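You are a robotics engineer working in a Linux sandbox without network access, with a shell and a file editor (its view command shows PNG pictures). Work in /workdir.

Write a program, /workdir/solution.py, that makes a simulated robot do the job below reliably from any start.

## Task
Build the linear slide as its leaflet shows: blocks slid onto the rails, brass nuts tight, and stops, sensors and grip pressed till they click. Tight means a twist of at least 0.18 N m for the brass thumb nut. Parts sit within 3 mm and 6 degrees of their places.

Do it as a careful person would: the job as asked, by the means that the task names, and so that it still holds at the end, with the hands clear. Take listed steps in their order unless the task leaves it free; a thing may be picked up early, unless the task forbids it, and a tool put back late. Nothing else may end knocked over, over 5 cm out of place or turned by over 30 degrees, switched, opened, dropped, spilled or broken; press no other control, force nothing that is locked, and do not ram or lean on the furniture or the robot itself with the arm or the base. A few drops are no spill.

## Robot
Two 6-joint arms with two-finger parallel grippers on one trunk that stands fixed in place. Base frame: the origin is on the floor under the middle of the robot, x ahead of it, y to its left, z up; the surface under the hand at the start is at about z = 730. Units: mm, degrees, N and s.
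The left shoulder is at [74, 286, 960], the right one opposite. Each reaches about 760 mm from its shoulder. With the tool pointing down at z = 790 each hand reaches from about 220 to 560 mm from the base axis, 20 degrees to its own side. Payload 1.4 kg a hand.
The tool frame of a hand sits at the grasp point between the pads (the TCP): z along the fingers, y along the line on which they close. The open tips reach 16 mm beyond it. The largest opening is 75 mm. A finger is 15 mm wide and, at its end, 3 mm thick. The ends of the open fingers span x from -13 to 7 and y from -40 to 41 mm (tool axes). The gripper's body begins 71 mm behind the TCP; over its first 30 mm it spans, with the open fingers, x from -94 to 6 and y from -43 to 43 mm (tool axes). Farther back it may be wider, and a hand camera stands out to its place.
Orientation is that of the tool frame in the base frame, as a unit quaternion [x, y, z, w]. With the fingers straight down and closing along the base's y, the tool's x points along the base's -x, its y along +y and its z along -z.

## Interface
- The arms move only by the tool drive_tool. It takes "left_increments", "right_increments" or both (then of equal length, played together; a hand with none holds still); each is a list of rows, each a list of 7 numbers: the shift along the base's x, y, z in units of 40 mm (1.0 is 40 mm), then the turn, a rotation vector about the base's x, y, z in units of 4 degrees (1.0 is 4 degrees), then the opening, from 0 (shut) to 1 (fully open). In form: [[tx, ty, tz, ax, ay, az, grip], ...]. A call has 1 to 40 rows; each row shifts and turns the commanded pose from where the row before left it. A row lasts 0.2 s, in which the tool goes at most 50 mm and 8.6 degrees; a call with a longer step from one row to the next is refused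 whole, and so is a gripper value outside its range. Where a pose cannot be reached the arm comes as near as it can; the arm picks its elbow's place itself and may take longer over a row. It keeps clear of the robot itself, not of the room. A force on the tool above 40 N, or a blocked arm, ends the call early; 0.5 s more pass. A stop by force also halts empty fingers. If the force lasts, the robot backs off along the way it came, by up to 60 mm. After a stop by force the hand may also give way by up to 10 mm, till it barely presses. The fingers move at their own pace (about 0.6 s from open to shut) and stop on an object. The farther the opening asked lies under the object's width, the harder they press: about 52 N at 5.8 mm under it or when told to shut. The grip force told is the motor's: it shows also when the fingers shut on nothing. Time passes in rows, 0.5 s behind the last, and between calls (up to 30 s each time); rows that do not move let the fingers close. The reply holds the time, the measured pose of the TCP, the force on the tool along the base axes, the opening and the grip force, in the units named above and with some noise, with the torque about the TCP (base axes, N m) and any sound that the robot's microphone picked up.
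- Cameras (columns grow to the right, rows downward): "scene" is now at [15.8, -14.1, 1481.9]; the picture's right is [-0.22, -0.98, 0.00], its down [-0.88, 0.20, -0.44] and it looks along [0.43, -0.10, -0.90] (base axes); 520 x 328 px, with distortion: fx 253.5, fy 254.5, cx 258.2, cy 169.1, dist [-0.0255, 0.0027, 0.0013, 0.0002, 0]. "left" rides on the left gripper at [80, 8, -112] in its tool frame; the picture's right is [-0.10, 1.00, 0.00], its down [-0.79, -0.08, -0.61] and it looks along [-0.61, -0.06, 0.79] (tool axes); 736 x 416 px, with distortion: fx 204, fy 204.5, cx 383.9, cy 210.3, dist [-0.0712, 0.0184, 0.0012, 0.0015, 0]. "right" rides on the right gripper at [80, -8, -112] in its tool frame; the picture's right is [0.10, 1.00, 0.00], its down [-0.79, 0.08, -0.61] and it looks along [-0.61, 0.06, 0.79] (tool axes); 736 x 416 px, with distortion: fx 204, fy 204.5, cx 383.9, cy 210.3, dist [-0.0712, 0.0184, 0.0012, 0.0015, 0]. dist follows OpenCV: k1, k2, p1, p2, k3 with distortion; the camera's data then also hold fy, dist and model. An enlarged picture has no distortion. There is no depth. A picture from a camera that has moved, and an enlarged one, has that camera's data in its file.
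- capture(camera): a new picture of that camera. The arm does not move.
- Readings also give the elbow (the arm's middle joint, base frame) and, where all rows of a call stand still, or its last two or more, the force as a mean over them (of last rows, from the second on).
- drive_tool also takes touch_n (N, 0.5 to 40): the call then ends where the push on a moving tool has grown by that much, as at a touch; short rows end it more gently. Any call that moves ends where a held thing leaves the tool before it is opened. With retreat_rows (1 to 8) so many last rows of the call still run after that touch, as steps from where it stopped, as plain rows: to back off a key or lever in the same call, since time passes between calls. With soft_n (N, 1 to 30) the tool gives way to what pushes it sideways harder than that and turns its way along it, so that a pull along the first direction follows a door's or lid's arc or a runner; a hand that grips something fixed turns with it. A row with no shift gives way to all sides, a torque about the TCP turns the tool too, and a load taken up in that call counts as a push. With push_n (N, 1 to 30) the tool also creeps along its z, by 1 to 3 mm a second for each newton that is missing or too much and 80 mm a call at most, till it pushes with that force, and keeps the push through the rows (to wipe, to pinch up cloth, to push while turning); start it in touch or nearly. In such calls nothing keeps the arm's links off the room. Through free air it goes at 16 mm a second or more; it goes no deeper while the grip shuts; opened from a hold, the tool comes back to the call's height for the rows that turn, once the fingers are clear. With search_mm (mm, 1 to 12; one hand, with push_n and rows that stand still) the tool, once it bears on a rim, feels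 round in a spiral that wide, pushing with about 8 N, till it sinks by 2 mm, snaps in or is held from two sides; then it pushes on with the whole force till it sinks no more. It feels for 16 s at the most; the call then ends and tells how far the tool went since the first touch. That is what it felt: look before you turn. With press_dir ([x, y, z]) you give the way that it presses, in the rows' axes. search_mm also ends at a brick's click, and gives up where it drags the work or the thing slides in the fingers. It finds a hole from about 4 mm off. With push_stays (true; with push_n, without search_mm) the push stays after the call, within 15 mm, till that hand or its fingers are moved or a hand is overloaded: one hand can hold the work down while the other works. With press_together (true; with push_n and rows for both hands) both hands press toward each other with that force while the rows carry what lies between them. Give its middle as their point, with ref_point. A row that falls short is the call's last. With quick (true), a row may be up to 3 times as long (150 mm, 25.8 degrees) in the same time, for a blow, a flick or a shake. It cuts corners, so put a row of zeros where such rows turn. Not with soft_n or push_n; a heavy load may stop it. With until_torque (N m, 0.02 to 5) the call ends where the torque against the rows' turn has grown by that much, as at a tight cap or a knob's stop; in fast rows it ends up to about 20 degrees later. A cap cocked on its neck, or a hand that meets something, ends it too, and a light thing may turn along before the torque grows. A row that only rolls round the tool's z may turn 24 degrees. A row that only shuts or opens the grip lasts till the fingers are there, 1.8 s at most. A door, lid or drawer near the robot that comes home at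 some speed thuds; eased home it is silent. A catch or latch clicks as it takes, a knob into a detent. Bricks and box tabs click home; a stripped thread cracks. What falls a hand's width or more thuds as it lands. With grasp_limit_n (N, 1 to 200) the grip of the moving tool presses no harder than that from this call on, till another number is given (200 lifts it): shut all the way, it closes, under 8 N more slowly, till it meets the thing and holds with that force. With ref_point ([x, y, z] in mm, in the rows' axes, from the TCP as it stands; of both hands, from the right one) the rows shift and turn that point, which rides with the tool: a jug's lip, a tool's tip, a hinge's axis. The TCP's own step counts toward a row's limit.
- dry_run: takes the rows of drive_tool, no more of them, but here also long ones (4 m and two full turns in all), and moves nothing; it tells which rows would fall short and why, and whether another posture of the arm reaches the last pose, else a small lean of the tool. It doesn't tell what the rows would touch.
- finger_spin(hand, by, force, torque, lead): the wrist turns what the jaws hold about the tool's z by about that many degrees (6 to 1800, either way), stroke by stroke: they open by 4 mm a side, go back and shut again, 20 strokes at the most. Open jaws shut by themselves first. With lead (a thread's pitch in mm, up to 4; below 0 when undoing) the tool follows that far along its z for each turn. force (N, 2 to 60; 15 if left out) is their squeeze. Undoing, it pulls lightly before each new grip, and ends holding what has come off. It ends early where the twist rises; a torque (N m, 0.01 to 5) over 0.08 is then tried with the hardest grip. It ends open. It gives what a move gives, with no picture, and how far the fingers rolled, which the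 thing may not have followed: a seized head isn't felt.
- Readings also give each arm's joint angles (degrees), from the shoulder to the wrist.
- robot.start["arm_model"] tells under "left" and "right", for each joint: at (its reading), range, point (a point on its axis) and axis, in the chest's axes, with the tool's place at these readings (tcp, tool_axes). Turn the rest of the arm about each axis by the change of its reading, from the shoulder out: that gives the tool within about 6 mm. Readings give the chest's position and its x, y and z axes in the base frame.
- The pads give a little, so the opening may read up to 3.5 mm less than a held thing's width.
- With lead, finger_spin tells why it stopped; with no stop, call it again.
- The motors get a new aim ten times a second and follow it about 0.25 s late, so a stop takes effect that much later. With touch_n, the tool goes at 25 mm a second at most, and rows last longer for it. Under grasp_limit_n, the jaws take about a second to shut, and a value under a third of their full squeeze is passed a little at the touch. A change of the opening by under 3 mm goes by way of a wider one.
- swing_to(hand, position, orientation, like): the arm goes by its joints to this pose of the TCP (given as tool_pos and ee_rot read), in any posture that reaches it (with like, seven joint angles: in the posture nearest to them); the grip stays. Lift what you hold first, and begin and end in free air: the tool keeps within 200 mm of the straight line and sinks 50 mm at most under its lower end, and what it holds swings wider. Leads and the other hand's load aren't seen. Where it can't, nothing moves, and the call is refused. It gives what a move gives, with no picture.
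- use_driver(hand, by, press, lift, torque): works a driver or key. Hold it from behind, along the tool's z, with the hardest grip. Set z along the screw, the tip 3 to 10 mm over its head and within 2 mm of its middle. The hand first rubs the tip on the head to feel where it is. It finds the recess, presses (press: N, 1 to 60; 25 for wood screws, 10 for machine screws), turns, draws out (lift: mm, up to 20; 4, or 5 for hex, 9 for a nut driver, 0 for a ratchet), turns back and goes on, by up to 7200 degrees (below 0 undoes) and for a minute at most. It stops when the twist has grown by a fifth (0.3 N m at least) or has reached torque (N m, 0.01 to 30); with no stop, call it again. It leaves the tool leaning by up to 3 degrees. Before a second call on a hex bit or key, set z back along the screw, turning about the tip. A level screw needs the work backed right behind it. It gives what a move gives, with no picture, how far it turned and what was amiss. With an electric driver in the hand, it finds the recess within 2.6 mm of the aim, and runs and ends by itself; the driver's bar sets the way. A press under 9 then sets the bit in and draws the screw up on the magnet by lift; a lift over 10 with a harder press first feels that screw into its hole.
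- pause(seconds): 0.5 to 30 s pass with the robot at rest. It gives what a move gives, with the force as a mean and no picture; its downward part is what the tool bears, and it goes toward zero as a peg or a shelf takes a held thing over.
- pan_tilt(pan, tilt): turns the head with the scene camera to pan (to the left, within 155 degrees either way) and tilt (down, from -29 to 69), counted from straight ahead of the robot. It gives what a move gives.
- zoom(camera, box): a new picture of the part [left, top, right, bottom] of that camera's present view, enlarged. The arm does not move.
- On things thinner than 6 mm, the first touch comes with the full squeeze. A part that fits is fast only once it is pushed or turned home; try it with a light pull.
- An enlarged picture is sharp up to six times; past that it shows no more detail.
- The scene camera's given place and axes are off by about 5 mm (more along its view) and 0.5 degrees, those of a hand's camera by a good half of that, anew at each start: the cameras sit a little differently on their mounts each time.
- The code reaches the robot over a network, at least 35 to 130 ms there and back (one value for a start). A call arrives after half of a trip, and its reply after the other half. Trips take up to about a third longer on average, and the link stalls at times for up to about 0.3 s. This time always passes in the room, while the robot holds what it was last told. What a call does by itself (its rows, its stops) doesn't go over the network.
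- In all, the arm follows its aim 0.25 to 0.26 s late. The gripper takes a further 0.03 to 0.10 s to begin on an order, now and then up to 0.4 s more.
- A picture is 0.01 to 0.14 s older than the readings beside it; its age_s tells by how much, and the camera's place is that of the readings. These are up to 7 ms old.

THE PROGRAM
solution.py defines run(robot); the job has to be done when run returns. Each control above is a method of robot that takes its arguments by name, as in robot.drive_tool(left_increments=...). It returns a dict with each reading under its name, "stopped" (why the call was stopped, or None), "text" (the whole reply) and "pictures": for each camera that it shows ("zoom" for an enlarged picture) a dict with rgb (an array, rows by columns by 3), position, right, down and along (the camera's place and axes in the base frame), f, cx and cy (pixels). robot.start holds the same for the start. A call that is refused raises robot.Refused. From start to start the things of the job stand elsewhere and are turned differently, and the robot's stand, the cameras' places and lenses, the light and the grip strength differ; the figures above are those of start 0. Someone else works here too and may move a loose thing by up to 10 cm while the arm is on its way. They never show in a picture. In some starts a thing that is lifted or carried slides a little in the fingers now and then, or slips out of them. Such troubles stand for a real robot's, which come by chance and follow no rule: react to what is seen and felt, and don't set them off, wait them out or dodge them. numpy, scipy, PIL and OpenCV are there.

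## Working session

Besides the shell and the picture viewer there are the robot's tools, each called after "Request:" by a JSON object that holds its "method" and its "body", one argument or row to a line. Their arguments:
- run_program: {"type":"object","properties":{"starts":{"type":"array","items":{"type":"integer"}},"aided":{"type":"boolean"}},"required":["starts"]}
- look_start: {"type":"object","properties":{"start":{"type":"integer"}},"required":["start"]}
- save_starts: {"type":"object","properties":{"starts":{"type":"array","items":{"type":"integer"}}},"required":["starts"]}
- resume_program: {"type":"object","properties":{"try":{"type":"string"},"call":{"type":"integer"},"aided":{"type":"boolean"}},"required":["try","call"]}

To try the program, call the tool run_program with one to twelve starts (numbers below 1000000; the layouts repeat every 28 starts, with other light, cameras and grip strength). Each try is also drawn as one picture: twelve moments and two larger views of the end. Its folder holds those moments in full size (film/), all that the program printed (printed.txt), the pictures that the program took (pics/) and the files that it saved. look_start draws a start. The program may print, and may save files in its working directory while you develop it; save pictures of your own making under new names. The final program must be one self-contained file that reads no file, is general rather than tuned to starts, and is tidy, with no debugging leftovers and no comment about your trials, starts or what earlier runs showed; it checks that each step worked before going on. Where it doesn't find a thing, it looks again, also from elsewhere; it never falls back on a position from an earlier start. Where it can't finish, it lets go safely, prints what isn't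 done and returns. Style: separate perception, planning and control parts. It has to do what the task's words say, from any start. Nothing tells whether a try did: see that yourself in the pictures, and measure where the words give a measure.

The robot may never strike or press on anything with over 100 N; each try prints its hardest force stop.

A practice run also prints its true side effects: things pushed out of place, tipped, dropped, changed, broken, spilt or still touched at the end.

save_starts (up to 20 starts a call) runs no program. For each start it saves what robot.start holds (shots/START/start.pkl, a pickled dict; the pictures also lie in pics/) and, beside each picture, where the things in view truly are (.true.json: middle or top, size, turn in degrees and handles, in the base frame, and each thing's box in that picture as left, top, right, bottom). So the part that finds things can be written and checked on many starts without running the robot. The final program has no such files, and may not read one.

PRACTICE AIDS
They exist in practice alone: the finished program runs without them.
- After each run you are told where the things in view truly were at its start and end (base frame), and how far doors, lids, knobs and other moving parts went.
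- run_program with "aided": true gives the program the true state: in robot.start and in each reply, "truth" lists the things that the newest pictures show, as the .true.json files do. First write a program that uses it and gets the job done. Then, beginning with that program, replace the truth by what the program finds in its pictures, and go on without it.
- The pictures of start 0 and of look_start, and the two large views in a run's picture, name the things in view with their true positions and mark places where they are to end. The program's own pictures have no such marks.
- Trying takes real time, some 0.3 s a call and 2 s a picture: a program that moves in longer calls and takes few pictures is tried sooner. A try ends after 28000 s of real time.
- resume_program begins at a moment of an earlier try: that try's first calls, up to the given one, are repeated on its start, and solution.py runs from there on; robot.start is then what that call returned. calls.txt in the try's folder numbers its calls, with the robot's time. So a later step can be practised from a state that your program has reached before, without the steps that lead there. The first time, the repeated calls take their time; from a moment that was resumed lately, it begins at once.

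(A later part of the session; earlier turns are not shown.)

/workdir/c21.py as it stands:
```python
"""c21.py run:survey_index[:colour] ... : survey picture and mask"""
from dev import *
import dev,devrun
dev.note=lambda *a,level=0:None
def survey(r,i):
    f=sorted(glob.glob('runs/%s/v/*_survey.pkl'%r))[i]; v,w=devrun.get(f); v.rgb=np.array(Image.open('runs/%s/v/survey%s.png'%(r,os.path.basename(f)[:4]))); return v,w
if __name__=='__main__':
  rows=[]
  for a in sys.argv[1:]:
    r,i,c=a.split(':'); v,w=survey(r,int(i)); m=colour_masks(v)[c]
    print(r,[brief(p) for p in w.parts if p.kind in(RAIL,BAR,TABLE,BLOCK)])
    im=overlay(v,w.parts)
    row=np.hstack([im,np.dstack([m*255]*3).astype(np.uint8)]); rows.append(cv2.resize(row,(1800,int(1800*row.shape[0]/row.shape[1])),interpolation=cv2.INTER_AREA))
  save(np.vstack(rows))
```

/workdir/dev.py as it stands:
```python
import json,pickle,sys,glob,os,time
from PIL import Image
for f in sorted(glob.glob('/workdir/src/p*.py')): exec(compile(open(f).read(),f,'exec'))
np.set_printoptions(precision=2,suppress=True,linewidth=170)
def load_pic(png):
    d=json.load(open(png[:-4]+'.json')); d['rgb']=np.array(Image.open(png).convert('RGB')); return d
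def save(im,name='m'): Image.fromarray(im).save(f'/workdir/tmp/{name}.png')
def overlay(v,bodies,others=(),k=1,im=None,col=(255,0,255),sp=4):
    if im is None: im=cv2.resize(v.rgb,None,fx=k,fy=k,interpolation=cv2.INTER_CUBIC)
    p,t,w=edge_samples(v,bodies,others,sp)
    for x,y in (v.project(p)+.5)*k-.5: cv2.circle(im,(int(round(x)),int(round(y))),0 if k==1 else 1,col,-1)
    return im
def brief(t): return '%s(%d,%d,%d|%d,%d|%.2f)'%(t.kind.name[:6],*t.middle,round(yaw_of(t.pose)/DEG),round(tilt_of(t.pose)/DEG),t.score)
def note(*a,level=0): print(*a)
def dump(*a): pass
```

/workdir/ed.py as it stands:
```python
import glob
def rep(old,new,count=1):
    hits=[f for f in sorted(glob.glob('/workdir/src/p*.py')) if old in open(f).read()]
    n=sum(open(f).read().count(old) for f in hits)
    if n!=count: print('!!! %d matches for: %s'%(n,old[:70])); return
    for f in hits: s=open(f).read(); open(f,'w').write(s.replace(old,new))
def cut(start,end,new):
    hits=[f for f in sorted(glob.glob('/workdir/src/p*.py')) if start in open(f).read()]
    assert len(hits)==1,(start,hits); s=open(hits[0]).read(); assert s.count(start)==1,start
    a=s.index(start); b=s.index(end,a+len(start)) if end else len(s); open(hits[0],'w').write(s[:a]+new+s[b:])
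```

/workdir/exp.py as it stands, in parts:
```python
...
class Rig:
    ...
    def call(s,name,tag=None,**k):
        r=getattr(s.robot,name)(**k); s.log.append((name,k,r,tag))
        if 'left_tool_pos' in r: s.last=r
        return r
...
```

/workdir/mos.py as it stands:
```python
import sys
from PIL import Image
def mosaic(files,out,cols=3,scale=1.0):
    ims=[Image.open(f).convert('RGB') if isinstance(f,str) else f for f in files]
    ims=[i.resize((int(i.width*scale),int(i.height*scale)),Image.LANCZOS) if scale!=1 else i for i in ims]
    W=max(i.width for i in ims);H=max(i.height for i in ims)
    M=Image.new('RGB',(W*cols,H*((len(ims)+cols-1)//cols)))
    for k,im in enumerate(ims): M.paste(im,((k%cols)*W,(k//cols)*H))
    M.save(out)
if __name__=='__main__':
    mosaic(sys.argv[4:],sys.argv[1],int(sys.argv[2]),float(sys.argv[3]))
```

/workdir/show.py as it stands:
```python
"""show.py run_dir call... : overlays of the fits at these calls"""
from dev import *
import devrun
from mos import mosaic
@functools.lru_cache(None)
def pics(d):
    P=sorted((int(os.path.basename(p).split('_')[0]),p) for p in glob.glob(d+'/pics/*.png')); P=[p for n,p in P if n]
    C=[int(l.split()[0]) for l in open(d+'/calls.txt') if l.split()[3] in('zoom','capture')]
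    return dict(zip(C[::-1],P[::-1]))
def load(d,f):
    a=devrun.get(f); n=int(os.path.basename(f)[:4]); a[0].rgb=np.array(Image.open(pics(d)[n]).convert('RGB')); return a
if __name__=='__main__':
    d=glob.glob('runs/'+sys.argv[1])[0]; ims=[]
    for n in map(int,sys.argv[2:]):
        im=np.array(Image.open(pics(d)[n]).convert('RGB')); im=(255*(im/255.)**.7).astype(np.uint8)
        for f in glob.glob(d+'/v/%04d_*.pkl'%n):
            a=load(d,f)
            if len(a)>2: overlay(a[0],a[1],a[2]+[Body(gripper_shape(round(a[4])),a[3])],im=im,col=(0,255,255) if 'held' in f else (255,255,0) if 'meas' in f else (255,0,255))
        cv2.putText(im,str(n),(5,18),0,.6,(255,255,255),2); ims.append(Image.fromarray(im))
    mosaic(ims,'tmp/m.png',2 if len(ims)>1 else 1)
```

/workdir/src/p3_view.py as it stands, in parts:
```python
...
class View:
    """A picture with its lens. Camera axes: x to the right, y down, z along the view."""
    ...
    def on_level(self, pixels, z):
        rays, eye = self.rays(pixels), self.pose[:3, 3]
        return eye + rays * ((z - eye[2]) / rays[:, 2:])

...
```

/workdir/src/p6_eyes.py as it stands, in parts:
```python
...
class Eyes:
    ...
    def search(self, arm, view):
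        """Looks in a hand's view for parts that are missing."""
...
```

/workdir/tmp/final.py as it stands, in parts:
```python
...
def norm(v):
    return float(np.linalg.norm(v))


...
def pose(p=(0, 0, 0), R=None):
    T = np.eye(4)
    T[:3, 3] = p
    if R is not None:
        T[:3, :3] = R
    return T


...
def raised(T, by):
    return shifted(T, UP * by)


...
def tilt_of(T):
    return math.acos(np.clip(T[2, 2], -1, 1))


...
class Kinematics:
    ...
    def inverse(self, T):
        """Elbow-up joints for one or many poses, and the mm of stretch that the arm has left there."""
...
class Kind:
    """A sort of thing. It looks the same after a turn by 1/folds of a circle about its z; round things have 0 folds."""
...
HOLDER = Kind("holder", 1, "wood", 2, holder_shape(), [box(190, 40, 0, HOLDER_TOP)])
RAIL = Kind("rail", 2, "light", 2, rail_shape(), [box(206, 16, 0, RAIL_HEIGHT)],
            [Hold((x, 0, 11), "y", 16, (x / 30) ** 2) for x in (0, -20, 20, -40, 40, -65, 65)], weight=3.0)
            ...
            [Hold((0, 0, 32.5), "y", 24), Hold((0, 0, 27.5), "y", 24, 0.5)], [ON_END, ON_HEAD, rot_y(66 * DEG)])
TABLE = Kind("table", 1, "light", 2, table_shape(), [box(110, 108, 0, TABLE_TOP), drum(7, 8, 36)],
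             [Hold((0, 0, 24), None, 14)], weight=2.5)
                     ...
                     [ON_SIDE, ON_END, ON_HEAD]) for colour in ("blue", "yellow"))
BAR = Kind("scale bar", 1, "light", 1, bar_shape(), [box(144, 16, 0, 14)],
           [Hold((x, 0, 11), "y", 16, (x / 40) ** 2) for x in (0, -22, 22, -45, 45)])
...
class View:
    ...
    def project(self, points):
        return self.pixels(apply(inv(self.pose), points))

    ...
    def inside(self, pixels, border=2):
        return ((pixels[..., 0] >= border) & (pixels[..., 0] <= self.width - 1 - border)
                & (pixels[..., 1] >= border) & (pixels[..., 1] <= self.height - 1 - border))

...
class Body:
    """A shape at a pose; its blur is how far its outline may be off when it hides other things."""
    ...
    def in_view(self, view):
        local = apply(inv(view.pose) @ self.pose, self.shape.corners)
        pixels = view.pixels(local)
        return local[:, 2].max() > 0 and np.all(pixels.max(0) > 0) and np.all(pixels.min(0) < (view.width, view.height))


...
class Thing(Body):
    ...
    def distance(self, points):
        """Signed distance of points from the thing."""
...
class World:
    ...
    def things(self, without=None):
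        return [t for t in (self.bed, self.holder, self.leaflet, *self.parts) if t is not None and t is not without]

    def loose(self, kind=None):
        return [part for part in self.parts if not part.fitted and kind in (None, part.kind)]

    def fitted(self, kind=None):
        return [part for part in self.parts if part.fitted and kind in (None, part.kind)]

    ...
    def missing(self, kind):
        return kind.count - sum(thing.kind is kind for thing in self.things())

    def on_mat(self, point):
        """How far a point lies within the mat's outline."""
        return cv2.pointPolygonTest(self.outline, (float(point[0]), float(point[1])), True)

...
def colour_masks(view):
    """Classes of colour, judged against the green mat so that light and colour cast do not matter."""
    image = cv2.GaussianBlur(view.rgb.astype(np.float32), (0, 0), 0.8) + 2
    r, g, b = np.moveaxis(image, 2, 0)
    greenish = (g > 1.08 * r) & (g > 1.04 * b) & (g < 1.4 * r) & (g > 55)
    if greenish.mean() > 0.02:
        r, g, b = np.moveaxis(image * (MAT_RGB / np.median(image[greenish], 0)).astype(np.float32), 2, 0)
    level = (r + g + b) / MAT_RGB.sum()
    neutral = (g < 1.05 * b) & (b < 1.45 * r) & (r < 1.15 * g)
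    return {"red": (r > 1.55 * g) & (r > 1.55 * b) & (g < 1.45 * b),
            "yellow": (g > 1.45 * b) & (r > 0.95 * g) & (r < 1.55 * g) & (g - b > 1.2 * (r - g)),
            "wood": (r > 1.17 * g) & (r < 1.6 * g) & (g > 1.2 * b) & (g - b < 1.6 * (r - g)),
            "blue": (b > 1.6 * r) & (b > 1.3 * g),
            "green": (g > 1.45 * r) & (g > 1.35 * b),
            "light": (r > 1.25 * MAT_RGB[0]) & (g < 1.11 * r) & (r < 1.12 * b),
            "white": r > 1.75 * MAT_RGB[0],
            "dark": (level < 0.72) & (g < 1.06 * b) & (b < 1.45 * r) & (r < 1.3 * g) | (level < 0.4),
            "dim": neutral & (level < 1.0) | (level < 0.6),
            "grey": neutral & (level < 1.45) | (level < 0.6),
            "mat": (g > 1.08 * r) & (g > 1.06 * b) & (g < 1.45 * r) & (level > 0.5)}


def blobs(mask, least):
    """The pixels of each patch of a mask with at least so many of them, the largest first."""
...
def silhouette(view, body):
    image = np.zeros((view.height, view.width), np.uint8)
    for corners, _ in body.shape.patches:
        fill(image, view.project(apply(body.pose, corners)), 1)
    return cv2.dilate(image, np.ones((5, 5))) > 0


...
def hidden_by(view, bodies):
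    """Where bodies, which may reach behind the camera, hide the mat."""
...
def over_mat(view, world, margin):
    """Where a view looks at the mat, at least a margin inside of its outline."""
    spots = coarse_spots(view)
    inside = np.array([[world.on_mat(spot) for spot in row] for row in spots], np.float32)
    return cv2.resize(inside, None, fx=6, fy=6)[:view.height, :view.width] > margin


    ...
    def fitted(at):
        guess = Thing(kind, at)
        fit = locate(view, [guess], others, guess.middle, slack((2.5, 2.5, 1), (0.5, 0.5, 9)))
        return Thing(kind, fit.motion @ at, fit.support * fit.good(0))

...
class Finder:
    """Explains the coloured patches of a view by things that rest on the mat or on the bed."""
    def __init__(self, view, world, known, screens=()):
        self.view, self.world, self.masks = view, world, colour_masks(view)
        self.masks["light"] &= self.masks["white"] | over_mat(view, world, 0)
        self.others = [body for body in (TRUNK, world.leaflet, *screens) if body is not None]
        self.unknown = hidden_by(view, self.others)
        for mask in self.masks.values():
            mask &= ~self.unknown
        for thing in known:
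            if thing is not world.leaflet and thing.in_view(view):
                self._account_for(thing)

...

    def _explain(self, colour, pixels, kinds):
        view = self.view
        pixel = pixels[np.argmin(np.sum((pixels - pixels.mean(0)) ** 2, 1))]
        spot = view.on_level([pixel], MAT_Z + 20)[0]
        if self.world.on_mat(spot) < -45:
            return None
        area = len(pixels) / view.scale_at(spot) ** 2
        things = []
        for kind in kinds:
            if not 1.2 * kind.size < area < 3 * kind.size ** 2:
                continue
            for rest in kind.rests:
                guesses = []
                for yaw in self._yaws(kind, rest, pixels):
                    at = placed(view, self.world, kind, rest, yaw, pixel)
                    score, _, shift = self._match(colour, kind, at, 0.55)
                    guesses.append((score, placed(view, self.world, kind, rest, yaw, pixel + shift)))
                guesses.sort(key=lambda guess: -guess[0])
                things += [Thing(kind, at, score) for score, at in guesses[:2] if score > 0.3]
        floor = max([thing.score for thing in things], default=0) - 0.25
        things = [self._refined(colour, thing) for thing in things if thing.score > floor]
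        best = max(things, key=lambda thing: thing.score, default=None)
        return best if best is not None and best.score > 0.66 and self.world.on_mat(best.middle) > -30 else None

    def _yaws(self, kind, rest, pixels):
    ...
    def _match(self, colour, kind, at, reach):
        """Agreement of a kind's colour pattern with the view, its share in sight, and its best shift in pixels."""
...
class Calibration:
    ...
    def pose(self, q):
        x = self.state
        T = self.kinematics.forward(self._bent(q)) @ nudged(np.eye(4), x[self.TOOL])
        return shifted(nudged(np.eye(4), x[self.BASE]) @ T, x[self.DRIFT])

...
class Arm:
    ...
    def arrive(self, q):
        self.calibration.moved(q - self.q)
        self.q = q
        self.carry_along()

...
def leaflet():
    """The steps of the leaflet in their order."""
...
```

View /workdir/tmp/m.png

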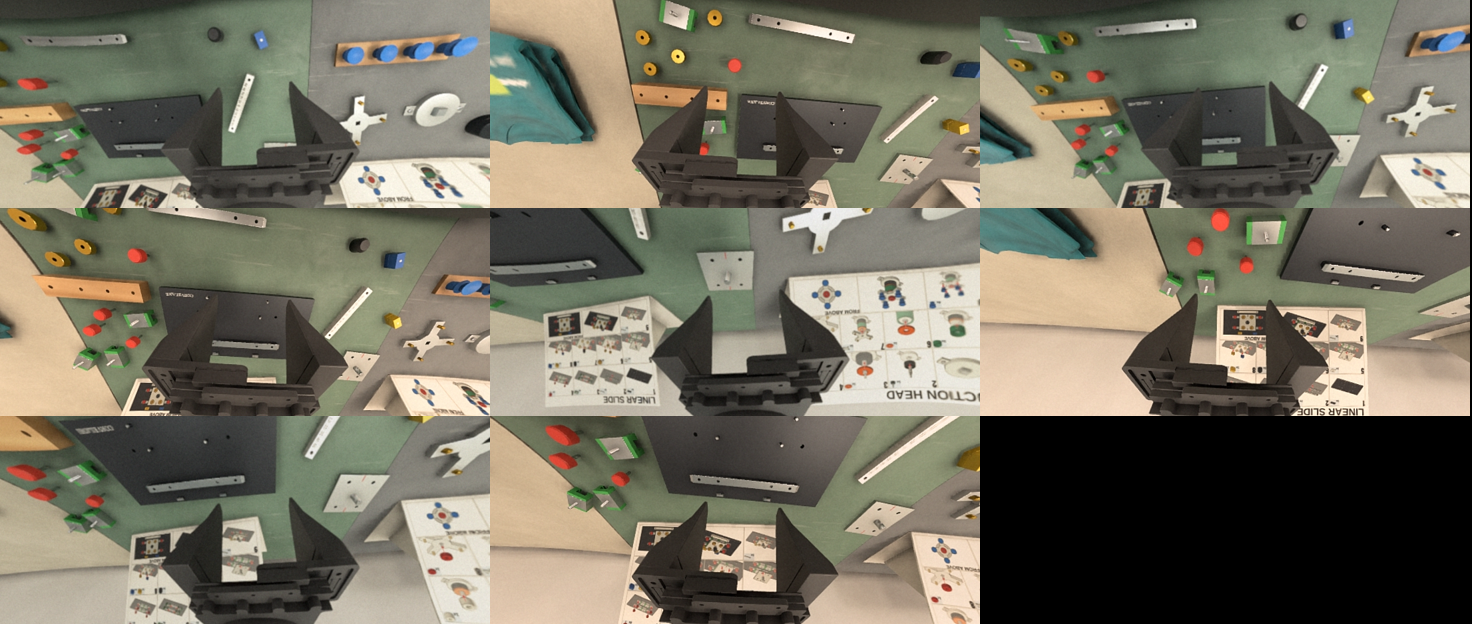

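```bash
cd /workdir && export OMP_NUM_THREADS=1 && sed -n 1,58p src/p3_view.py && cat > c22.py <<'EOF'
"""replay of hand searches: c22.py run state_call call..."""
from dev import *
import dev,devrun,show
def handview(r,state,n):
    d='runs/'+r; job=devrun.get(d+'/v/state%04d.pkl'%state); p=show.pics(d)[n]; v=View(load_pic(p))
    arm=next(a for a in job.hands.arms if a.hand in os.path.basename(p))
    arm.arrive(arm.kinematics.inverse(v.told@inv(arm.told_mount))[0]); arm.width=75; v.pose=arm.pose@arm.mount
    return job,arm,v
def loud():
    r0,m0=Finder._refined,Finder._explain
    def r(s,c,g):
        t=r0(s,c,g); print('   guess',brief(g),'->',brief(t),'match %.2f %.2f'%s._match(c,t.kind,t.pose,0)[:2]); return t
    def e(s,c,p,k):
        if len(p)>150: print('  blob',c,len(p),s.view.on_level([p.mean(0)],MAT_Z+14)[0])
        return m0(s,c,p,k)
    Finder._refined,Finder._explain=r,e
if __name__=='__main__':
    loud()
    for n in map(int,sys.argv[3:]):
        job,arm,v=handview(sys.argv[1],int(sys.argv[2]),n); job.eyes.search(arm,v)
    print(job.world.outline[:,0].round().tolist())
EOF
ls runs/031_start13/v | grep state | head -3; python c22.py 031_start13 109 125 130 135
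```

```text
# ---------------------------------------------------------------------------------------------------
# Perception: laying models on pictures
# ---------------------------------------------------------------------------------------------------

class View:
    """A picture with its lens. Camera axes: x to the right, y down, z along the view."""

    def __init__(self, picture):
        self.rgb = np.ascontiguousarray(picture["rgb"], np.uint8)
        self.height, self.width = self.rgb.shape[:2]
        self.focal = np.array([picture["f"], picture.get("fy", picture["f"])], float)
        self.centre = np.array([picture["cx"], picture["cy"]], float)
        dist = picture.get("dist")
        self.dist = np.zeros(5) if dist is None else np.asarray(dist, float)
        u, _, vt = np.linalg.svd(np.column_stack([picture["right"], picture["down"], picture["along"]]))
        self.told = pose(picture["position"], u @ vt)
        self.pose = self.told.copy()
        self._slopes = {}

    def pixels(self, points):
        """Pixels of points given in the camera's frame."""
        xy = points[..., :2] / np.maximum(points[..., 2:], 1.0)
        if self.dist.any():
            k1, k2, p1, p2, k3 = self.dist
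            x, y = xy[..., 0], xy[..., 1]
            r2 = np.minimum(x * x + y * y, 9.0)
            gain = 1 + r2 * (k1 + r2 * (k2 + r2 * k3))
            xy = np.stack([x * gain + 2 * p1 * x * y + p2 * (r2 + 2 * x * x),
                           y * gain + p1 * (r2 + 2 * y * y) + 2 * p2 * x * y], -1)
        return xy * self.focal + self.centre

    def project(self, points):
        return self.pixels(apply(inv(self.pose), points))

    def rays(self, pixels):
        K = np.array([[self.focal[0], 0, self.centre[0]], [0, self.focal[1], self.centre[1]], [0, 0, 1]])
        stop = (cv2.TERM_CRITERIA_COUNT, 30, 0)
        xy = cv2.undistortPointsIter(np.asarray(pixels, float).reshape(-1, 1, 2), K, self.dist, None, None, stop)
        return np.c_[xy.reshape(-1, 2), np.ones(len(xy))] @ self.pose[:3, :3].T

    def on_level(self, pixels, z):
        rays, eye = self.rays(pixels), self.pose[:3, 3]
        return eye + rays * ((z - eye[2]) / rays[:, 2:])

    def scale_at(self, point):
        """Pixels per mm at a point."""
        return self.focal[0] / max((point - self.pose[:3, 3]) @ self.pose[:3, 2], 20.0)

    def inside(self, pixels, border=2):
        return ((pixels[..., 0] >= border) & (pixels[..., 0] <= self.width - 1 - border)
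                & (pixels[..., 1] >= border) & (pixels[..., 1] <= self.height - 1 - border))

    def slopes(self, blur):
        """Gradients of the picture's three channels, scaled so that dark edges count too."""
        if blur not in self._slopes:
            image = cv2.GaussianBlur(self.rgb.astype(np.float32), (0, 0), blur)
state0025.pkl
state0059.pkl
state0109.pkl
  blob light 15622 [734.82 781.23 744.  ]
  blob light 2130 [388.42 635.25 744.  ]
  blob light 1177 [394.9  465.48 744.  ]
  blob light 692 [187.75 -67.07 744.  ]
   guess scale (186,-85,737|87,0|0.31) -> scale (185,-99,737|87,0|0.57) match 0.29 1.00
   guess scale (186,-85,737|-93,0|0.31) -> scale (185,-99,737|-93,0|0.56) match 0.29 1.00
  blob light 241 [ 876.54 -758.22  744.  ]
search left []
  blob light 153 [192.03 -76.65 744.  ]
  blob light 153 [ 291.13 -678.93  744.  ]
search right []
  blob light 10905 [676.78 609.01 744.  ]
  blob light 1921 [403.82 452.21 744.  ]
  blob light 1601 [186.14 -94.62 744.  ]
   guess rail(183,-124,737|87,0|0.67) -> rail(183,-128,737|87,0|0.78) match 0.65 1.00
   guess scale (184,-99,737|87,0|0.85) -> scale (182,-156,736|87,0|0.64) match 0.43 1.00
   guess scale (184,-99,737|-93,0|0.85) -> scale (184,-104,737|-93,0|0.85) match 0.81 1.00
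  blob light 1529 [ 926.46 -813.55  744.  ]
  blob light 1083 [956.45 421.17 744.  ]
search left []
[[829.0, 220.0], [824.0, 326.0], [819.0, 333.0], [803.0, 338.0], [252.0, 336.0], [128.0, 334.0], [120.0, 308.0], [118.0, -444.0], [120.0, -456.0], [123.0, -462.0], [126.0, -463.0], [236.0, -465.0], [294.0, -466.0], [611.0, -466.0], [802.0, -465.0], [813.0, -463.0], [818.0, -457.0], [824.0, -438.0], [828.0, 102.0]]
```

```bash
cd /workdir && export OMP_NUM_THREADS=1 && cat > c23.py <<'EOF'
from dev import *
R=[]
for s in sorted(os.listdir('shots'),key=int):
    for cam in('scene','left','right'):
        v=View(load_pic('shots/%s/pics/000_%s.png'%(s,cam)))
        P=np.array([(x,y,730.) for x in range(230,600,6) for y in range(-260,300,6)]); px=v.project(P); px=px[v.inside(px)].astype(int)
        c=cv2.GaussianBlur(v.rgb.astype(np.float32),(0,0),.8)[px[:,1],px[:,0]]+2
        gr=c[:,1]/np.sqrt(c[:,0]*c[:,2]); k=(gr>np.percentile(gr,85)-.08)&(gr<np.percentile(gr,85)+.05)
        m=np.median(c[k],0); M=colour_masks(v)['mat'][px[k,1],px[k,0]].mean()
        R.append((int(s),'slr'.index(cam[0]),m[1],m[1]/np.sqrt(m[0]*m[2]),m[0]/m[2],k.mean(),M))
R=np.array(R)
for i,n in enumerate(('g','greenness','r/b','share','mask'),2): print(n,np.percentile(R[:,i],[0,5,25,50,75,95,100]))
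print(R[R[:,6]<.9])
EOF
python c23.py
```

```text
g [ 86.51  94.45 107.64 119.24 130.99 141.8  155.13]
greenness [1.12 1.12 1.14 1.14 1.16 1.17 1.19]
r/b [0.8  0.9  0.97 1.   1.04 1.11 1.22]
share [0.42 0.46 0.49 0.51 0.54 0.58 0.6 ]
mask [0.   0.92 0.94 0.95 0.97 0.97 0.99]
[[ 13.     2.   119.08   1.14   1.22   0.57   0.  ]
 [ 25.     0.   111.94   1.14   1.17   0.56   0.07]]
```

Request:
{"method": "save_starts", "body": {
  "starts": [100,101,102,103,104,105,106,107,108,109,110,111,112,113,114,115,116,117,118,119]
}}

```text
shots/100: start.pkl, pics/000_scene.true.json, pics/000_right.true.json, pics/000_left.true.json
shots/101: start.pkl, pics/000_scene.true.json, pics/000_right.true.json, pics/000_left.true.json
shots/102: start.pkl, pics/000_scene.true.json, pics/000_right.true.json, pics/000_left.true.json
shots/103: start.pkl, pics/000_scene.true.json, pics/000_right.true.json, pics/000_left.true.json
shots/104: start.pkl, pics/000_scene.true.json, pics/000_right.true.json, pics/000_left.true.json
shots/105: start.pkl, pics/000_scene.true.json, pics/000_right.true.json, pics/000_left.true.json
shots/106: start.pkl, pics/000_scene.true.json, pics/000_right.true.json, pics/000_left.true.json
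shots/107: start.pkl, pics/000_scene.true.json, pics/000_right.true.json, pics/000_left.true.json
shots/108: start.pkl, pics/000_scene.true.json, pics/000_right.true.json, pics/000_left.true.json
shots/109: start.pkl, pics/000_scene.true.json, pics/000_right.true.json, pics/000_left.true.json
shots/110: start.pkl, pics/000_scene.true.json, pics/000_right.true.json, pics/000_left.true.json
shots/111: start.pkl, pics/000_scene.true.json, pics/000_right.true.json, pics/000_left.true.json
shots/112: start.pkl, pics/000_scene.true.json, pics/000_right.true.json, pics/000_left.true.json
shots/113: start.pkl, pics/000_scene.true.json, pics/000_right.true.json, pics/000_left.true.json
shots/114: start.pkl, pics/000_scene.true.json, pics/000_right.true.json, pics/000_left.true.json
shots/115: start.pkl, pics/000_scene.true.json, pics/000_right.true.json, pics/000_left.true.json
shots/116: start.pkl, pics/000_scene.true.json, pics/000_right.true.json, pics/000_left.true.json
shots/117: start.pkl, pics/000_scene.true.json, pics/000_right.true.json, pics/000_left.true.json
shots/118: start.pkl, pics/000_scene.true.json, pics/000_right.true.json, pics/000_left.true.json
shots/119: start.pkl, pics/000_scene.true.json, pics/000_right.true.json, pics/000_left.true.json
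```

```bash
cd /workdir && export OMP_NUM_THREADS=1 && cat > tmp/e.py <<'EOF'
from ed import *
rep('''    greenish = (g > 1.08 * r) & (g > 1.04 * b) & (g < 1.4 * r) & (g > 55)
''','''    greenish = (np.abs(g / np.sqrt(r * b) - 1.18) < 0.085) & (r < 1.42 * b) & (b < 1.42 * r) & (g > 55) & (g < 195)
''')
rep('''            "light": (r > 1.25''','''            "steel": (level > 0.7) & (g < 1.1 * r) & (g < 1.08 * b) & (r < 1.12 * b) & (b < 1.3 * r),
            "light": (r > 1.25''')
rep('Kind("rail", 2, "light"','Kind("rail", 2, "light steel"')
rep('Kind("table", 1, "light"','Kind("table", 1, "light steel"')
rep('Kind("scale bar", 1, "light"','Kind("scale bar", 1, "light steel"')
cut('''        self.masks["light"] &= self.masks["white"]''','''    def _explain(''','''        over = over_mat(view, world, 0)
        self.masks["light"] &= over | self.masks["white"]
        self.masks["steel"] &= over
        self.others = [TRUNK, *screens]
        self.unknown = hidden_by(view, self.others)
        for mask in self.masks.values():
            mask &= ~self.unknown
        for thing in known:
            if thing is world.leaflet:
                self._blank_out(thing)
            elif thing.in_view(view):
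                self._account_for(thing)

    def _blank_out(self, leaflet):
        """Ignores the leaflet's paper, and its coloured pictures but for the strip before which a part may stand."""
        paper, pictures = (hidden_by(self.view, [Body(leaflet.shape, raised(leaflet.pose, rise))]) for rise in (0, 40))
        for colour, mask in self.masks.items():
            mask &= ~(pictures if colour in ("red", "yellow", "blue", "green", "dark") else paper)
        self.unknown |= paper

    def _account_for(self, thing):
        covered = silhouette(self.view, thing)
        for colour in thing.kind.colours + GRIP.colours + (["steel"] if thing.kind is BED else RAIL.colours):
            self.masks[colour] &= ~covered
        if thing.kind.size < 100:
            self.unknown |= covered
        self.others.append(thing)

    def find(self, wanted):
        """The best things of each kind, up to the numbers wanted. Clear cases are settled before doubtful ones."""
        found = []
        for least, colour in itertools.product((0.84, 0.66), dict.fromkeys(c for k in wanted for c in k.colours)):
            kinds = [kind for kind in wanted if colour in kind.colours]
            if any(sum(thing.kind is kind for thing in found) < wanted[kind] for kind in kinds):
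                found += self._sweep(colour, kinds, least)
        found.sort(key=lambda thing: -thing.score)
        return [thing for kind, count in wanted.items() for thing in [t for t in found if t.kind is kind][:count]]

    def _sweep(self, colour, kinds, least):
        """The things with at least this score that explain the patches of one colour."""
        world = self.world
        for pixels in itertools.islice(blobs(self.masks[colour], 20), 25):
            for _ in range(4):
                pixels = pixels[self.masks[colour][pixels[:, 1], pixels[:, 0]]]
                thing = self._explain(colour, pixels, kinds) if len(pixels) >= 20 else None
                if thing is None or thing.score < least or world.on_mat(thing.middle) < -30:
                    break
                if world.leaflet is not None and world.leaflet.distance(thing.middle) < 4:
                    break
                self._account_for(thing)
                yield thing

''')
rep('''        best = max(things, key=lambda thing: thing.score, default=None)
        return best if best is not None and best.score > 0.66 and self.world.on_mat(best.middle) > -30 else None
''','''        return max(things, key=lambda thing: thing.score, default=None)
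''')
EOF
PYTHONPATH=. python tmp/e.py; python c23.py; python c22.py 031_start13 109 125 130 135 140 | grep -v blob | cut -c1-150 | grep -E 'search|guess rail'
cat > c24.py <<'EOF'
"""re-run the finder on recorded surveys and list differences"""
from c21 import *
for r in sys.argv[1:]:
    r,i=(r+':0').split(':')[:2]; v,w=survey(r,int(i)); old=w.loose(); w.parts=w.fitted(); t=time.time()
    new=Finder(v,w,w.things()).find({k:w.missing(k) for k in PART_KINDS})
    same=lambda a,b:a.kind is b.kind and norm(a.middle-b.middle)<4 and abs(tilt_of(a.pose)-tilt_of(b.pose))<.2
    print(r,len(new),'%.0fs'%(time.time()-t),'-',[brief(a) for a in old if not any(same(a,b) for b in new)],'+',[brief(a) for a in new if not any(same(a,b) for b in old)])
EOF
python c24.py 031_start{12,13,15,16,18,20,21,22} 031_start24:3 > tmp/a.txt & python c24.py 031_start{23,24,26} 030_start{2,10,14,17,19} 024_start{5,6}> tmp/b.txt; wait; cat tmp/a.txt tmp/b.txt
```

```text
g [ 82.62  94.49 108.67 120.13 130.99 144.96 155.13]
greenness [1.11 1.12 1.13 1.14 1.15 1.17 1.19]
r/b [0.8  0.89 0.95 1.   1.04 1.11 1.22]
share [0.42 0.44 0.49 0.52 0.54 0.58 0.6 ]
mask [0.9  0.92 0.94 0.95 0.96 0.97 0.99]
[]
   guess rail(185,-120,737|87,0|0.94) -> rail(183,-124,736|87,0|0.90) match 0.86 1.00
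search left ['rail(183,-124,736|87,0|0.90)']
   guess rail(184,-123,737|87,0|0.91) -> rail(185,-127,737|87,0|0.92) match 0.88 1.00
search right ['rail(185,-127,737|87,0|0.92)']
   guess rail(183,-124,737|87,0|0.68) -> rail(183,-128,737|87,0|0.79) match 0.65 1.00
   guess rail(182,-128,737|87,0|0.94) -> rail(183,-129,737|87,0|0.95) match 0.94 1.00
search left ['rail(183,-129,737|87,0|0.95)']
   guess rail(181,-120,737|87,0|0.92) -> rail(182,-122,736|87,0|0.95) match 0.91 1.00
search right ['rail(182,-122,736|87,0|0.95)']
031_start12 19 6s - [] + []
031_start13 16 13s - [] + []
031_start15 16 10s - [] + []
031_start16 17 8s - [] + []
031_start18 19 5s - [] + []
031_start20 17 12s - [] + []
031_start21 19 7s - [] + []
031_start22 19 6s - [] + []
031_start24 14 4s - [] + ['block(567,106,750|-80,127|0.79)']
031_start23 16 14s - [] + []
031_start24 19 6s - [] + []
031_start26 19 7s - [] + []
030_start2 19 8s - [] + []
030_start10 18 6s - [] + []
030_start14 19 6s - [] + []
030_start17 19 6s - [] + []
030_start19 19 6s - [] + []
024_start5 16 8s - [] + []
024_start6 19 6s - [] + []
```

```bash
cd /workdir && ./L 031_start16 590 800 'LEG|landed|sunk| in |TROUBLE|closed' | cut -c1-150; ./L 031_start16 590 660 'held|offer|rub|measure' | cut -c1-110 | head -40;  ./L 031_start22 480 900 'LEG|landed|sunk| in |TROUBLE|closed' | cut -c1-150 | head -40
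```

```text
597 930 closed 24.70 25.50
625 968 sunk [-0.38 1.92 4.6] 0
627 971 sunk [0.04 2.56 4.4] 2
630 976 in [0.08 1.21 5.3] [-1.2 -0.8 179.8]
641 992 landed [-1.7 -0.21 4.61] [1.0 0.1 0.]
643 1000 sunk [0.19 2.17 4.2] 0
645 1003 sunk [-2.09 0.92 4.2] 2
648 1008 in [-2.11 -0.29 5.3] [-0.1 -0.7 -179.6]
670 1041 sunk [1.51 2.09 4.4] 0
672 1044 sunk [1.34 2.61 4.4] 2
675 1049 in [1.47 1.37 5.3] [1.1 0.8 -179.9]
686 1065 landed [-1.23 -0.67 4.6] [1.5 0.5 0.]
688 1072 sunk [1.65 3.44 4.6] 0
690 1075 sunk [1.67 3.96 4.6] 2
693 1080 in [1.67 2.79 5.3] [1.1 0.1 -179.2]
720 1119 sunk [1.57 3.16 4.5] 0
722 1122 sunk [1.44 3.53 4.3] 2
725 1127 in [1.71 2.44 5.3] [0.3 0.3 -179.5]
726 1128 TROUBLE the nut does not go in
735 1140 LEG nut(415,-200,737|0,0|0.97) right site cost 0.6 hold [0. 0. 11.5] y head 15 135 lean 10 10 [446.24 0.08 781.6]
744 1150 closed 24.70 25.50
760 1176 sunk [0.82 1.05 4.3] 0
762 1179 sunk [0.06 0. -0.45] 2
763 1179 in [0.42 -1.05 -0.4] [-0.8 0.5 179.8]
601 936 measure block 1.00 4 [-0. -0.03 -0.] [0. -0. 0.]
601 936 measure block 0.56 55 [0.01 1.2 0.] [-0.0 0. 0.]
601 936 measure block 0.82 96 [0.22 -0.5 -0.] [-0.0 0. -0.0]
601 936 held nut 0.94 118 [-1.07 0.0 0.2] [-0.1 -0.5 0.0]
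603 938 measure block 0.94 15 [0.01 0.1 0.] [-0. 0. -0.]
603 938 measure block 0.60 44 [0.01 1.3 0.] [-0.0 0. -0.]
603 938 measure block 0.77 76 [0.11 -0.5 -0.] [0. 0. -0.0]
603 938 held nut 0.94 110 [-0.2 0.06 0.3] [-0.0 -0.4 0.0]
603 938 offer [-1.06 -0.87 -9.1] [-0.9 -0.2 0.0] across 1.96
604 939 offer [0.46 0.27 -0.8] [-0.2 -1.0 0.0] across 0.88
605 940 offer [0.94 0.7 -1.27] [-0.1 -1.1 0.0] across 1.65
606 942 offer [1.21 0.94 -1.4] [-0.1 -1.1 0.0] across 2.07
607 943 offer [-0.33 -0.3 -5.2] [-0.48 -0.7 0.0] across 1.50
608 944 offer [-0.32 -0.43 -4.7] [-0.4 -0.7 0.0] across 1.27
609 945 offer [-2.11 -1.44 -4.6] [-0.6 -0.2 0.0] across 0.84
610 946 offer [-0.72 -0.84 -4.6] [-0.5 -0.5 0.0] across 0.66
611 946 measure block 0.76 18 [0. 0.21 0.] [-0. -0. -0.]
611 946 measure block 0.66 41 [-0.01 1.2 0.] [-0.0 -0. 0.]
611 946 measure block 0.80 70 [0.05 -0.5 -0.] [0.0 0. -0.0]
611 946 held nut 0.91 107 [-0.18 -0.0 0.3] [-0.0 0.0 0.]
611 946 offer [0.48 0.01 -3.9] [-0.5 -0.5 0.0] across 1.91
612 948 offer [-3.19 -2.48 -3.3] [-0.8 0.0 0.1] across 2.78
613 949 offer [-1.33 -1.34 -2.5] [-0.6 -0.3 0.0] across 0.94
614 950 offer [0.84 0.73 -2.3] [-0.1 -0.8 0.0] across 2.01
615 951 offer [0.1 -0.02 -2.41] [-0.3 -0.6 0.0] across 0.99
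616 953 offer [0.09 -0.15 -2.4] [-0.3 -0.6 0.0] across 0.92
617 953 measure block 0.79 17 [-0.03 0.1 0.] [-0. -0. -0.]
617 953 measure block 0.70 38 [-0.01 1.2 0.] [-0.0 0. -0.]
617 953 measure block 0.74 71 [0.02 -0.5 -0.] [0.0 0. -0.0]
617 953 held nut 0.88 106 [-0.11 0.0 0.1] [-0.1 -0.1 0.0]
617 953 offer [3.05 1.84 -1.0] [-0.3 -1.0 0.0] across 3.95
618 954 offer [0.96 0.1 -2.2] [-0.48 -0.7 0.0] across 1.73
619 955 offer [0.81 0.33 -1.4] [-0.3 -0.7 0.0] across 1.42
620 956 offer [0.93 0.16 -1.9] [-0.4 -0.7 0.0] across 1.64
630 976 measure block 0.00 0 [0. 0. 0.] [0. 0. 0.]
630 976 measure block 1.00 8 [0.05 0.1 -0.] [-0. 0. 0.]
630 976 measure block 0.00 0 [0. 0. 0.] [0. 0. 0.]
630 976 held nut 0.95 105 [0.18 -0.0 -0.2] [0.1 0.8 -0.0]
634 985 measure block 0.81 10 [-0.02 -0.0 0.] [-0. -0. 0.]
634 985 measure block 0.65 39 [-0.02 1.2 0.] [-0.0 0. -0.]
499 638 landed [-0.29 -0.25 20.6] [0.1 0.4 0.]
501 642 sunk [1.68 1.46 3.5] 0
503 644 sunk [1.45 1.17 1.5] 2
504 644 in [-0.34 0.25 0.9] [-0. 0.3 -0.0]
507 648 LEG table(631,468,734|139,0|0.96) left site cost 1.7 hold [0. 0. 24.] None head 19 -30 lean 35 35 [451.19 138.3 768.]
519 666 closed 13.10 14
530 680 landed [2.35 -0.84 19.9] [-1.2 0.5 0.]
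536 688 sunk [1.51 -0.79 18.9] 0
537 688 in [2.58 -0.86 19.9] [-0.0 -0.0 -0.]
550 701 landed [1.66 -0.89 20.] [-1.5 1.0 0.]
556 709 sunk [3.22 -1.14 19.0] 0
557 709 in [4.15 -1.23 19.9] [-0.1 -0.1 0.0]
571 723 landed [2.45 -0.91 20.] [-1.5 1.5 0.]
577 730 sunk [1.52 -0.62 19.4] 0
578 730 in [2.38 -0.7 20.26] [-0.1 0.4 -0.0]
587 741 landed [2.73 0.88 20.] [-1.5 0.9 0.]
593 748 sunk [1.72 -0.16 19.4] 0
594 748 in [2.89 0.54 19.9] [-0.2 0.1 0.1]
604 759 landed [1.13 -0.59 20.] [-1.5 1.3 0.]
610 766 sunk [3.82 -1.9 19.62] 0
611 766 in [4.39 -2.35 19.9] [-0.4 -0.1 -0.0]
612 768 TROUBLE the table does not go in
634 786 LEG table(580,401,734|135,0|0.96) left site cost 0.4 hold [0. 0. 24.] None head 15 -30 lean 20 20 [451.24 138.67 768.]
646 807 closed 13.10 14
656 819 landed [1.22 -0.04 20.] [-0.7 0.0 0.]
662 827 sunk [0.72 -0.03 19.9] 0
663 827 in [1.22 0.05 20.2] [-0.1 0.4 0.1]
675 839 landed [0.3 -0.87 20.] [-0.91 0.5 0.]
681 846 sunk [0.19 -0.38 19.6] 0
682 846 in [0.65 -0.88 20.1] [-0.0 0.2 -0.0]
691 856 landed [0.06 0.03 20.] [-0.9 0.5 0.]
697 863 sunk [-0.09 -0.19 19.7] 0
698 863 in [0.87 -0.32 19.9] [-0.1 0.0 0.1]
711 877 landed [0.38 -0.14 20.] [-1.1 0.6 0.]
717 884 sunk [1.63 -0.95 19.6] 0
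718 884 in [2.04 -0.92 20.0] [-0.1 0.2 0.0]
726 893 landed [-0.43 0.38 20.] [-0.9 0.3 0.]
732 900 sunk [0.76 -0.62 19.7] 0
733 900 in [1.25 -0.56 20.0] [-0.1 0.1 0.0]
734 902 TROUBLE the table does not go in
```

```bash
cd /workdir && ./T 031_start16 601 626 | cut -c1-160; ./L 031_start16 595 626 'see|rub' | cut -c1-110; ./L 031_start22 505 537 'see|measure|held|offer|rub|block' | cut -c1-110 | tail -32; python show.py 031_start16 611 630 && cp tmp/m.png tmp/m1.png && python show.py 031_start22 691 530 && python -c "
from PIL import Image
a=Image.open('tmp/m1.png');b=Image.open('tmp/m.png')
W=Image.new('RGB',(1472,832));W.paste(a,(0,0));W.paste(b,(0,416));W.save('tmp/m.png')"
```

```text
602 938 follow r run [0.57 2.08 0.48 -2.48 -1.01 -0.14] miss [0 0.3 0 0.18 0 0]
604 939 trim r [0 0.58 0 0 0 0] [0 -1.11 0.99 -0.63 0 0] [0 0.95 -0.41 0 -0.82 -0.67]
605 940 trim r [0 -0.45 0 0 0 0] [0 -0.26 -0.11 -0.1 0 0] [0 0 0 -0.63 0 0]
606 942 trim r [0 -0.41 0 0 0 0] [0 -0.38 0 -0.1 0 0] [0 -0.26 -0.11 -0.1 0 0]
607 943 trim r [0 -0.39 0 0 0 0] [0 0.17 0 0.14 0 0] [0 -0.64 0 -0.1 0 0]
608 944 trim r [0 0 0 -0.31 0 0] [0 -0.1 0 -0.23 0 0] [0 -1.84 0 0 0 0]
609 945 trim r [0 0 0 -0.26 0 0] [0 0 0 0.24 0.16 0.15] [0 -0.1 0 -0.23 0 0]
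610 946 trim r [0 0 0 0.19 0 0.1] [0 0 0 -0.22 -0.15 0] [0 0 0 0 0 0]
612 948 trim r [0 0 0 -0.39 0 0] [0 -0.74 0.97 0 0.24 0.18] [0 0 -1.32 0 0 0]
613 949 trim r [0 0 0 0.61 0 0.11] [0 0 -0.3 0.3 -0.13 0] [0 -0.74 0 0 0 0]
614 950 trim r [0 0 0 0.2 0 0] [0 0 0 -0.43 0 0] [0 0 -0.3 0.3 0 0]
615 951 trim r [0 0 0 -0.41 0 0] [0 0 0 -0.13 0 0.1] [0 0 0 0 0 0]
616 953 trim r [0 0 0 -0.19 0 0] [0 0 0 -0.18 0 0] [0 0 0 -0.13 0 0]
618 954 trim r [0 -0.44 0 0 0 0] [0 -0.91 0.9 -0.23 0 0] [0 0 -1.33 -0.51 0 0]
619 955 trim r [0 0 0 -0.34 -0.16 0] [0 0 0 -0.22 0 0] [0 -2.29 0 0 0 0]
620 956 trim r [0 -0.38 0 0 0 0] [0 -0.3 0 -0.1 0 0] [0 0 0 -1.11 -0.7 0]
621 958 trim r [0 0 0 -0.33 -0.14 0] [0 0 0 -0.19 0 0] [0 -1.67 0 0 0 0]
622 960 follow r run [0 0.82 0 0 0 0] miss [0 0.62 0 0 -0.19 0]
623 961 follow r run [0 1.01 0 0 0 0] miss [0 0.81 0 0 0 0]
624 962 follow r run [0 0.4 0.58 -0.98 0 0] miss [0 0.38 0.6 -0.95 0 0]
625 968 follow r run [-3.17 -0.12 0.18 8.41 -18.95 -176.81] miss [0.15 0.24 -0.21 0.57 0 -0.43]
601 936 see bed 7 0.92 603 [-0.36 0.3 -0.1] [-0.0 -0.2 0.1] chi 4
601 936 see table 1 0.98 308 [0.01 0.2 -0.0] [0. -0.0 0.1] chi 0
603 938 see bed 7 0.94 627 [-0.19 0.2 -0.9] [-0.1 -0.1 0.0] chi 6
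603 938 see table 1 0.98 300 [0.03 -0.0 -0.0] [0.0 0.0 0.0] chi 0
611 946 see bed 7 0.95 624 [-0.76 -0.3 0.5] [-0.0 -0.0 0.0] chi 3
611 946 see table 1 0.97 304 [0.03 -0.0 0.1] [0.0 0.0 -0.0] chi 1
617 953 see bed 7 0.96 635 [0.73 0.2 -0.] [0.0 -0.2 0.0] chi 3
617 953 see table 1 0.98 280 [0. -0.01 0.0] [0.0 0.0 -0.] chi 0
523 673 measure block 0.86 24 [0.02 0.1 0.] [-0. -0. -0.]
523 673 measure block 0.95 138 [-0.15 0.3 0.] [-0.0 -0. 0.0]
523 673 measure block 0.00 0 [0. 0. 0.] [0. 0. 0.]
523 673 measure block 0.97 114 [0.07 0.6 -0.] [0.0 -0.0 0.0]
523 673 held table 0.98 326 [-0.65 -0.2 -0.2] [-0.0 -0.0 0.1]
525 674 see bed 7 0.93 428 [-0.62 0.2 -0.5] [0.0 0.1 0.0] chi 2
525 674 measure block 0.91 10 [0.02 -0.1 0.] [0. 0. -0.]
525 674 measure block 0.96 123 [-0.04 0.0 0.] [-0.0 0. 0.0]
525 674 measure block 0.00 0 [0. 0. 0.] [0. 0. 0.]
525 674 measure block 0.97 91 [0.03 0.0 -0.] [0.0 -0.0 0.0]
525 674 held table 0.98 314 [0.05 -0.0 -0.0] [0.0 0.0 -0.0]
525 674 offer [-1.26 -0.71 -3.8] [-0.3 -0.2 -0.1] across 1.32
526 676 offer [-0.58 1.01 -3.9] [0.0 -0.3 0.1] across 1.04
527 677 offer [-1.77 0.5 -4.34] [-0.0 -0.1 0.0] across 0.20
530 680 see bed 7 0.94 428 [-0.4 0.08 -0.5] [0.0 0.1 0.0] chi 2
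530 680 measure block 0.80 20 [0.02 0.0 0.] [0. 0. -0.]
530 680 measure block 0.92 119 [0.05 -0.0 0.] [-0.0 0. 0.0]
530 680 measure block 0.00 0 [0. 0. 0.] [0. 0. 0.]
530 680 measure block 0.97 87 [0.04 0.0 -0.] [0.0 -0.0 0.0]
530 680 held table 0.99 310 [-0.01 0.0 -0.0] [-0.0 -0.4 -0.0]
530 680 rub [2.45 0.45 -0.0] (0, 0)
531 682 rub [1.98 0.31 -0.3] (0, 0)
532 683 rub [2.1 0.36 -0.72] (-1.6, 0)
533 684 rub [1.9 0.64 -0.89] (0, 1.3)
534 686 rub [1.76 0.79 -0.9] (0, -1.3)
535 687 rub [1.78 0.16 -0.9] (1.6, 0)
537 688 see bed 7 0.93 430 [-1.06 0.0 -0.5] [0. 0.1 -0.0] chi 3
537 688 measure block 0.80 21 [0.02 0.0 0.] [-0. 0. 0.]
537 688 measure block 0.94 118 [0.04 0.0 0.] [-0.0 0. 0.0]
537 688 measure block 0.00 0 [0. 0. 0.] [0. 0. 0.]
537 688 measure block 0.97 87 [0.03 -0.1 -0.] [0.0 -0.0 0.0]
537 688 held table 0.99 312 [0.01 -0.0 -0.0] [-0.0 -0.0 -0.]
```

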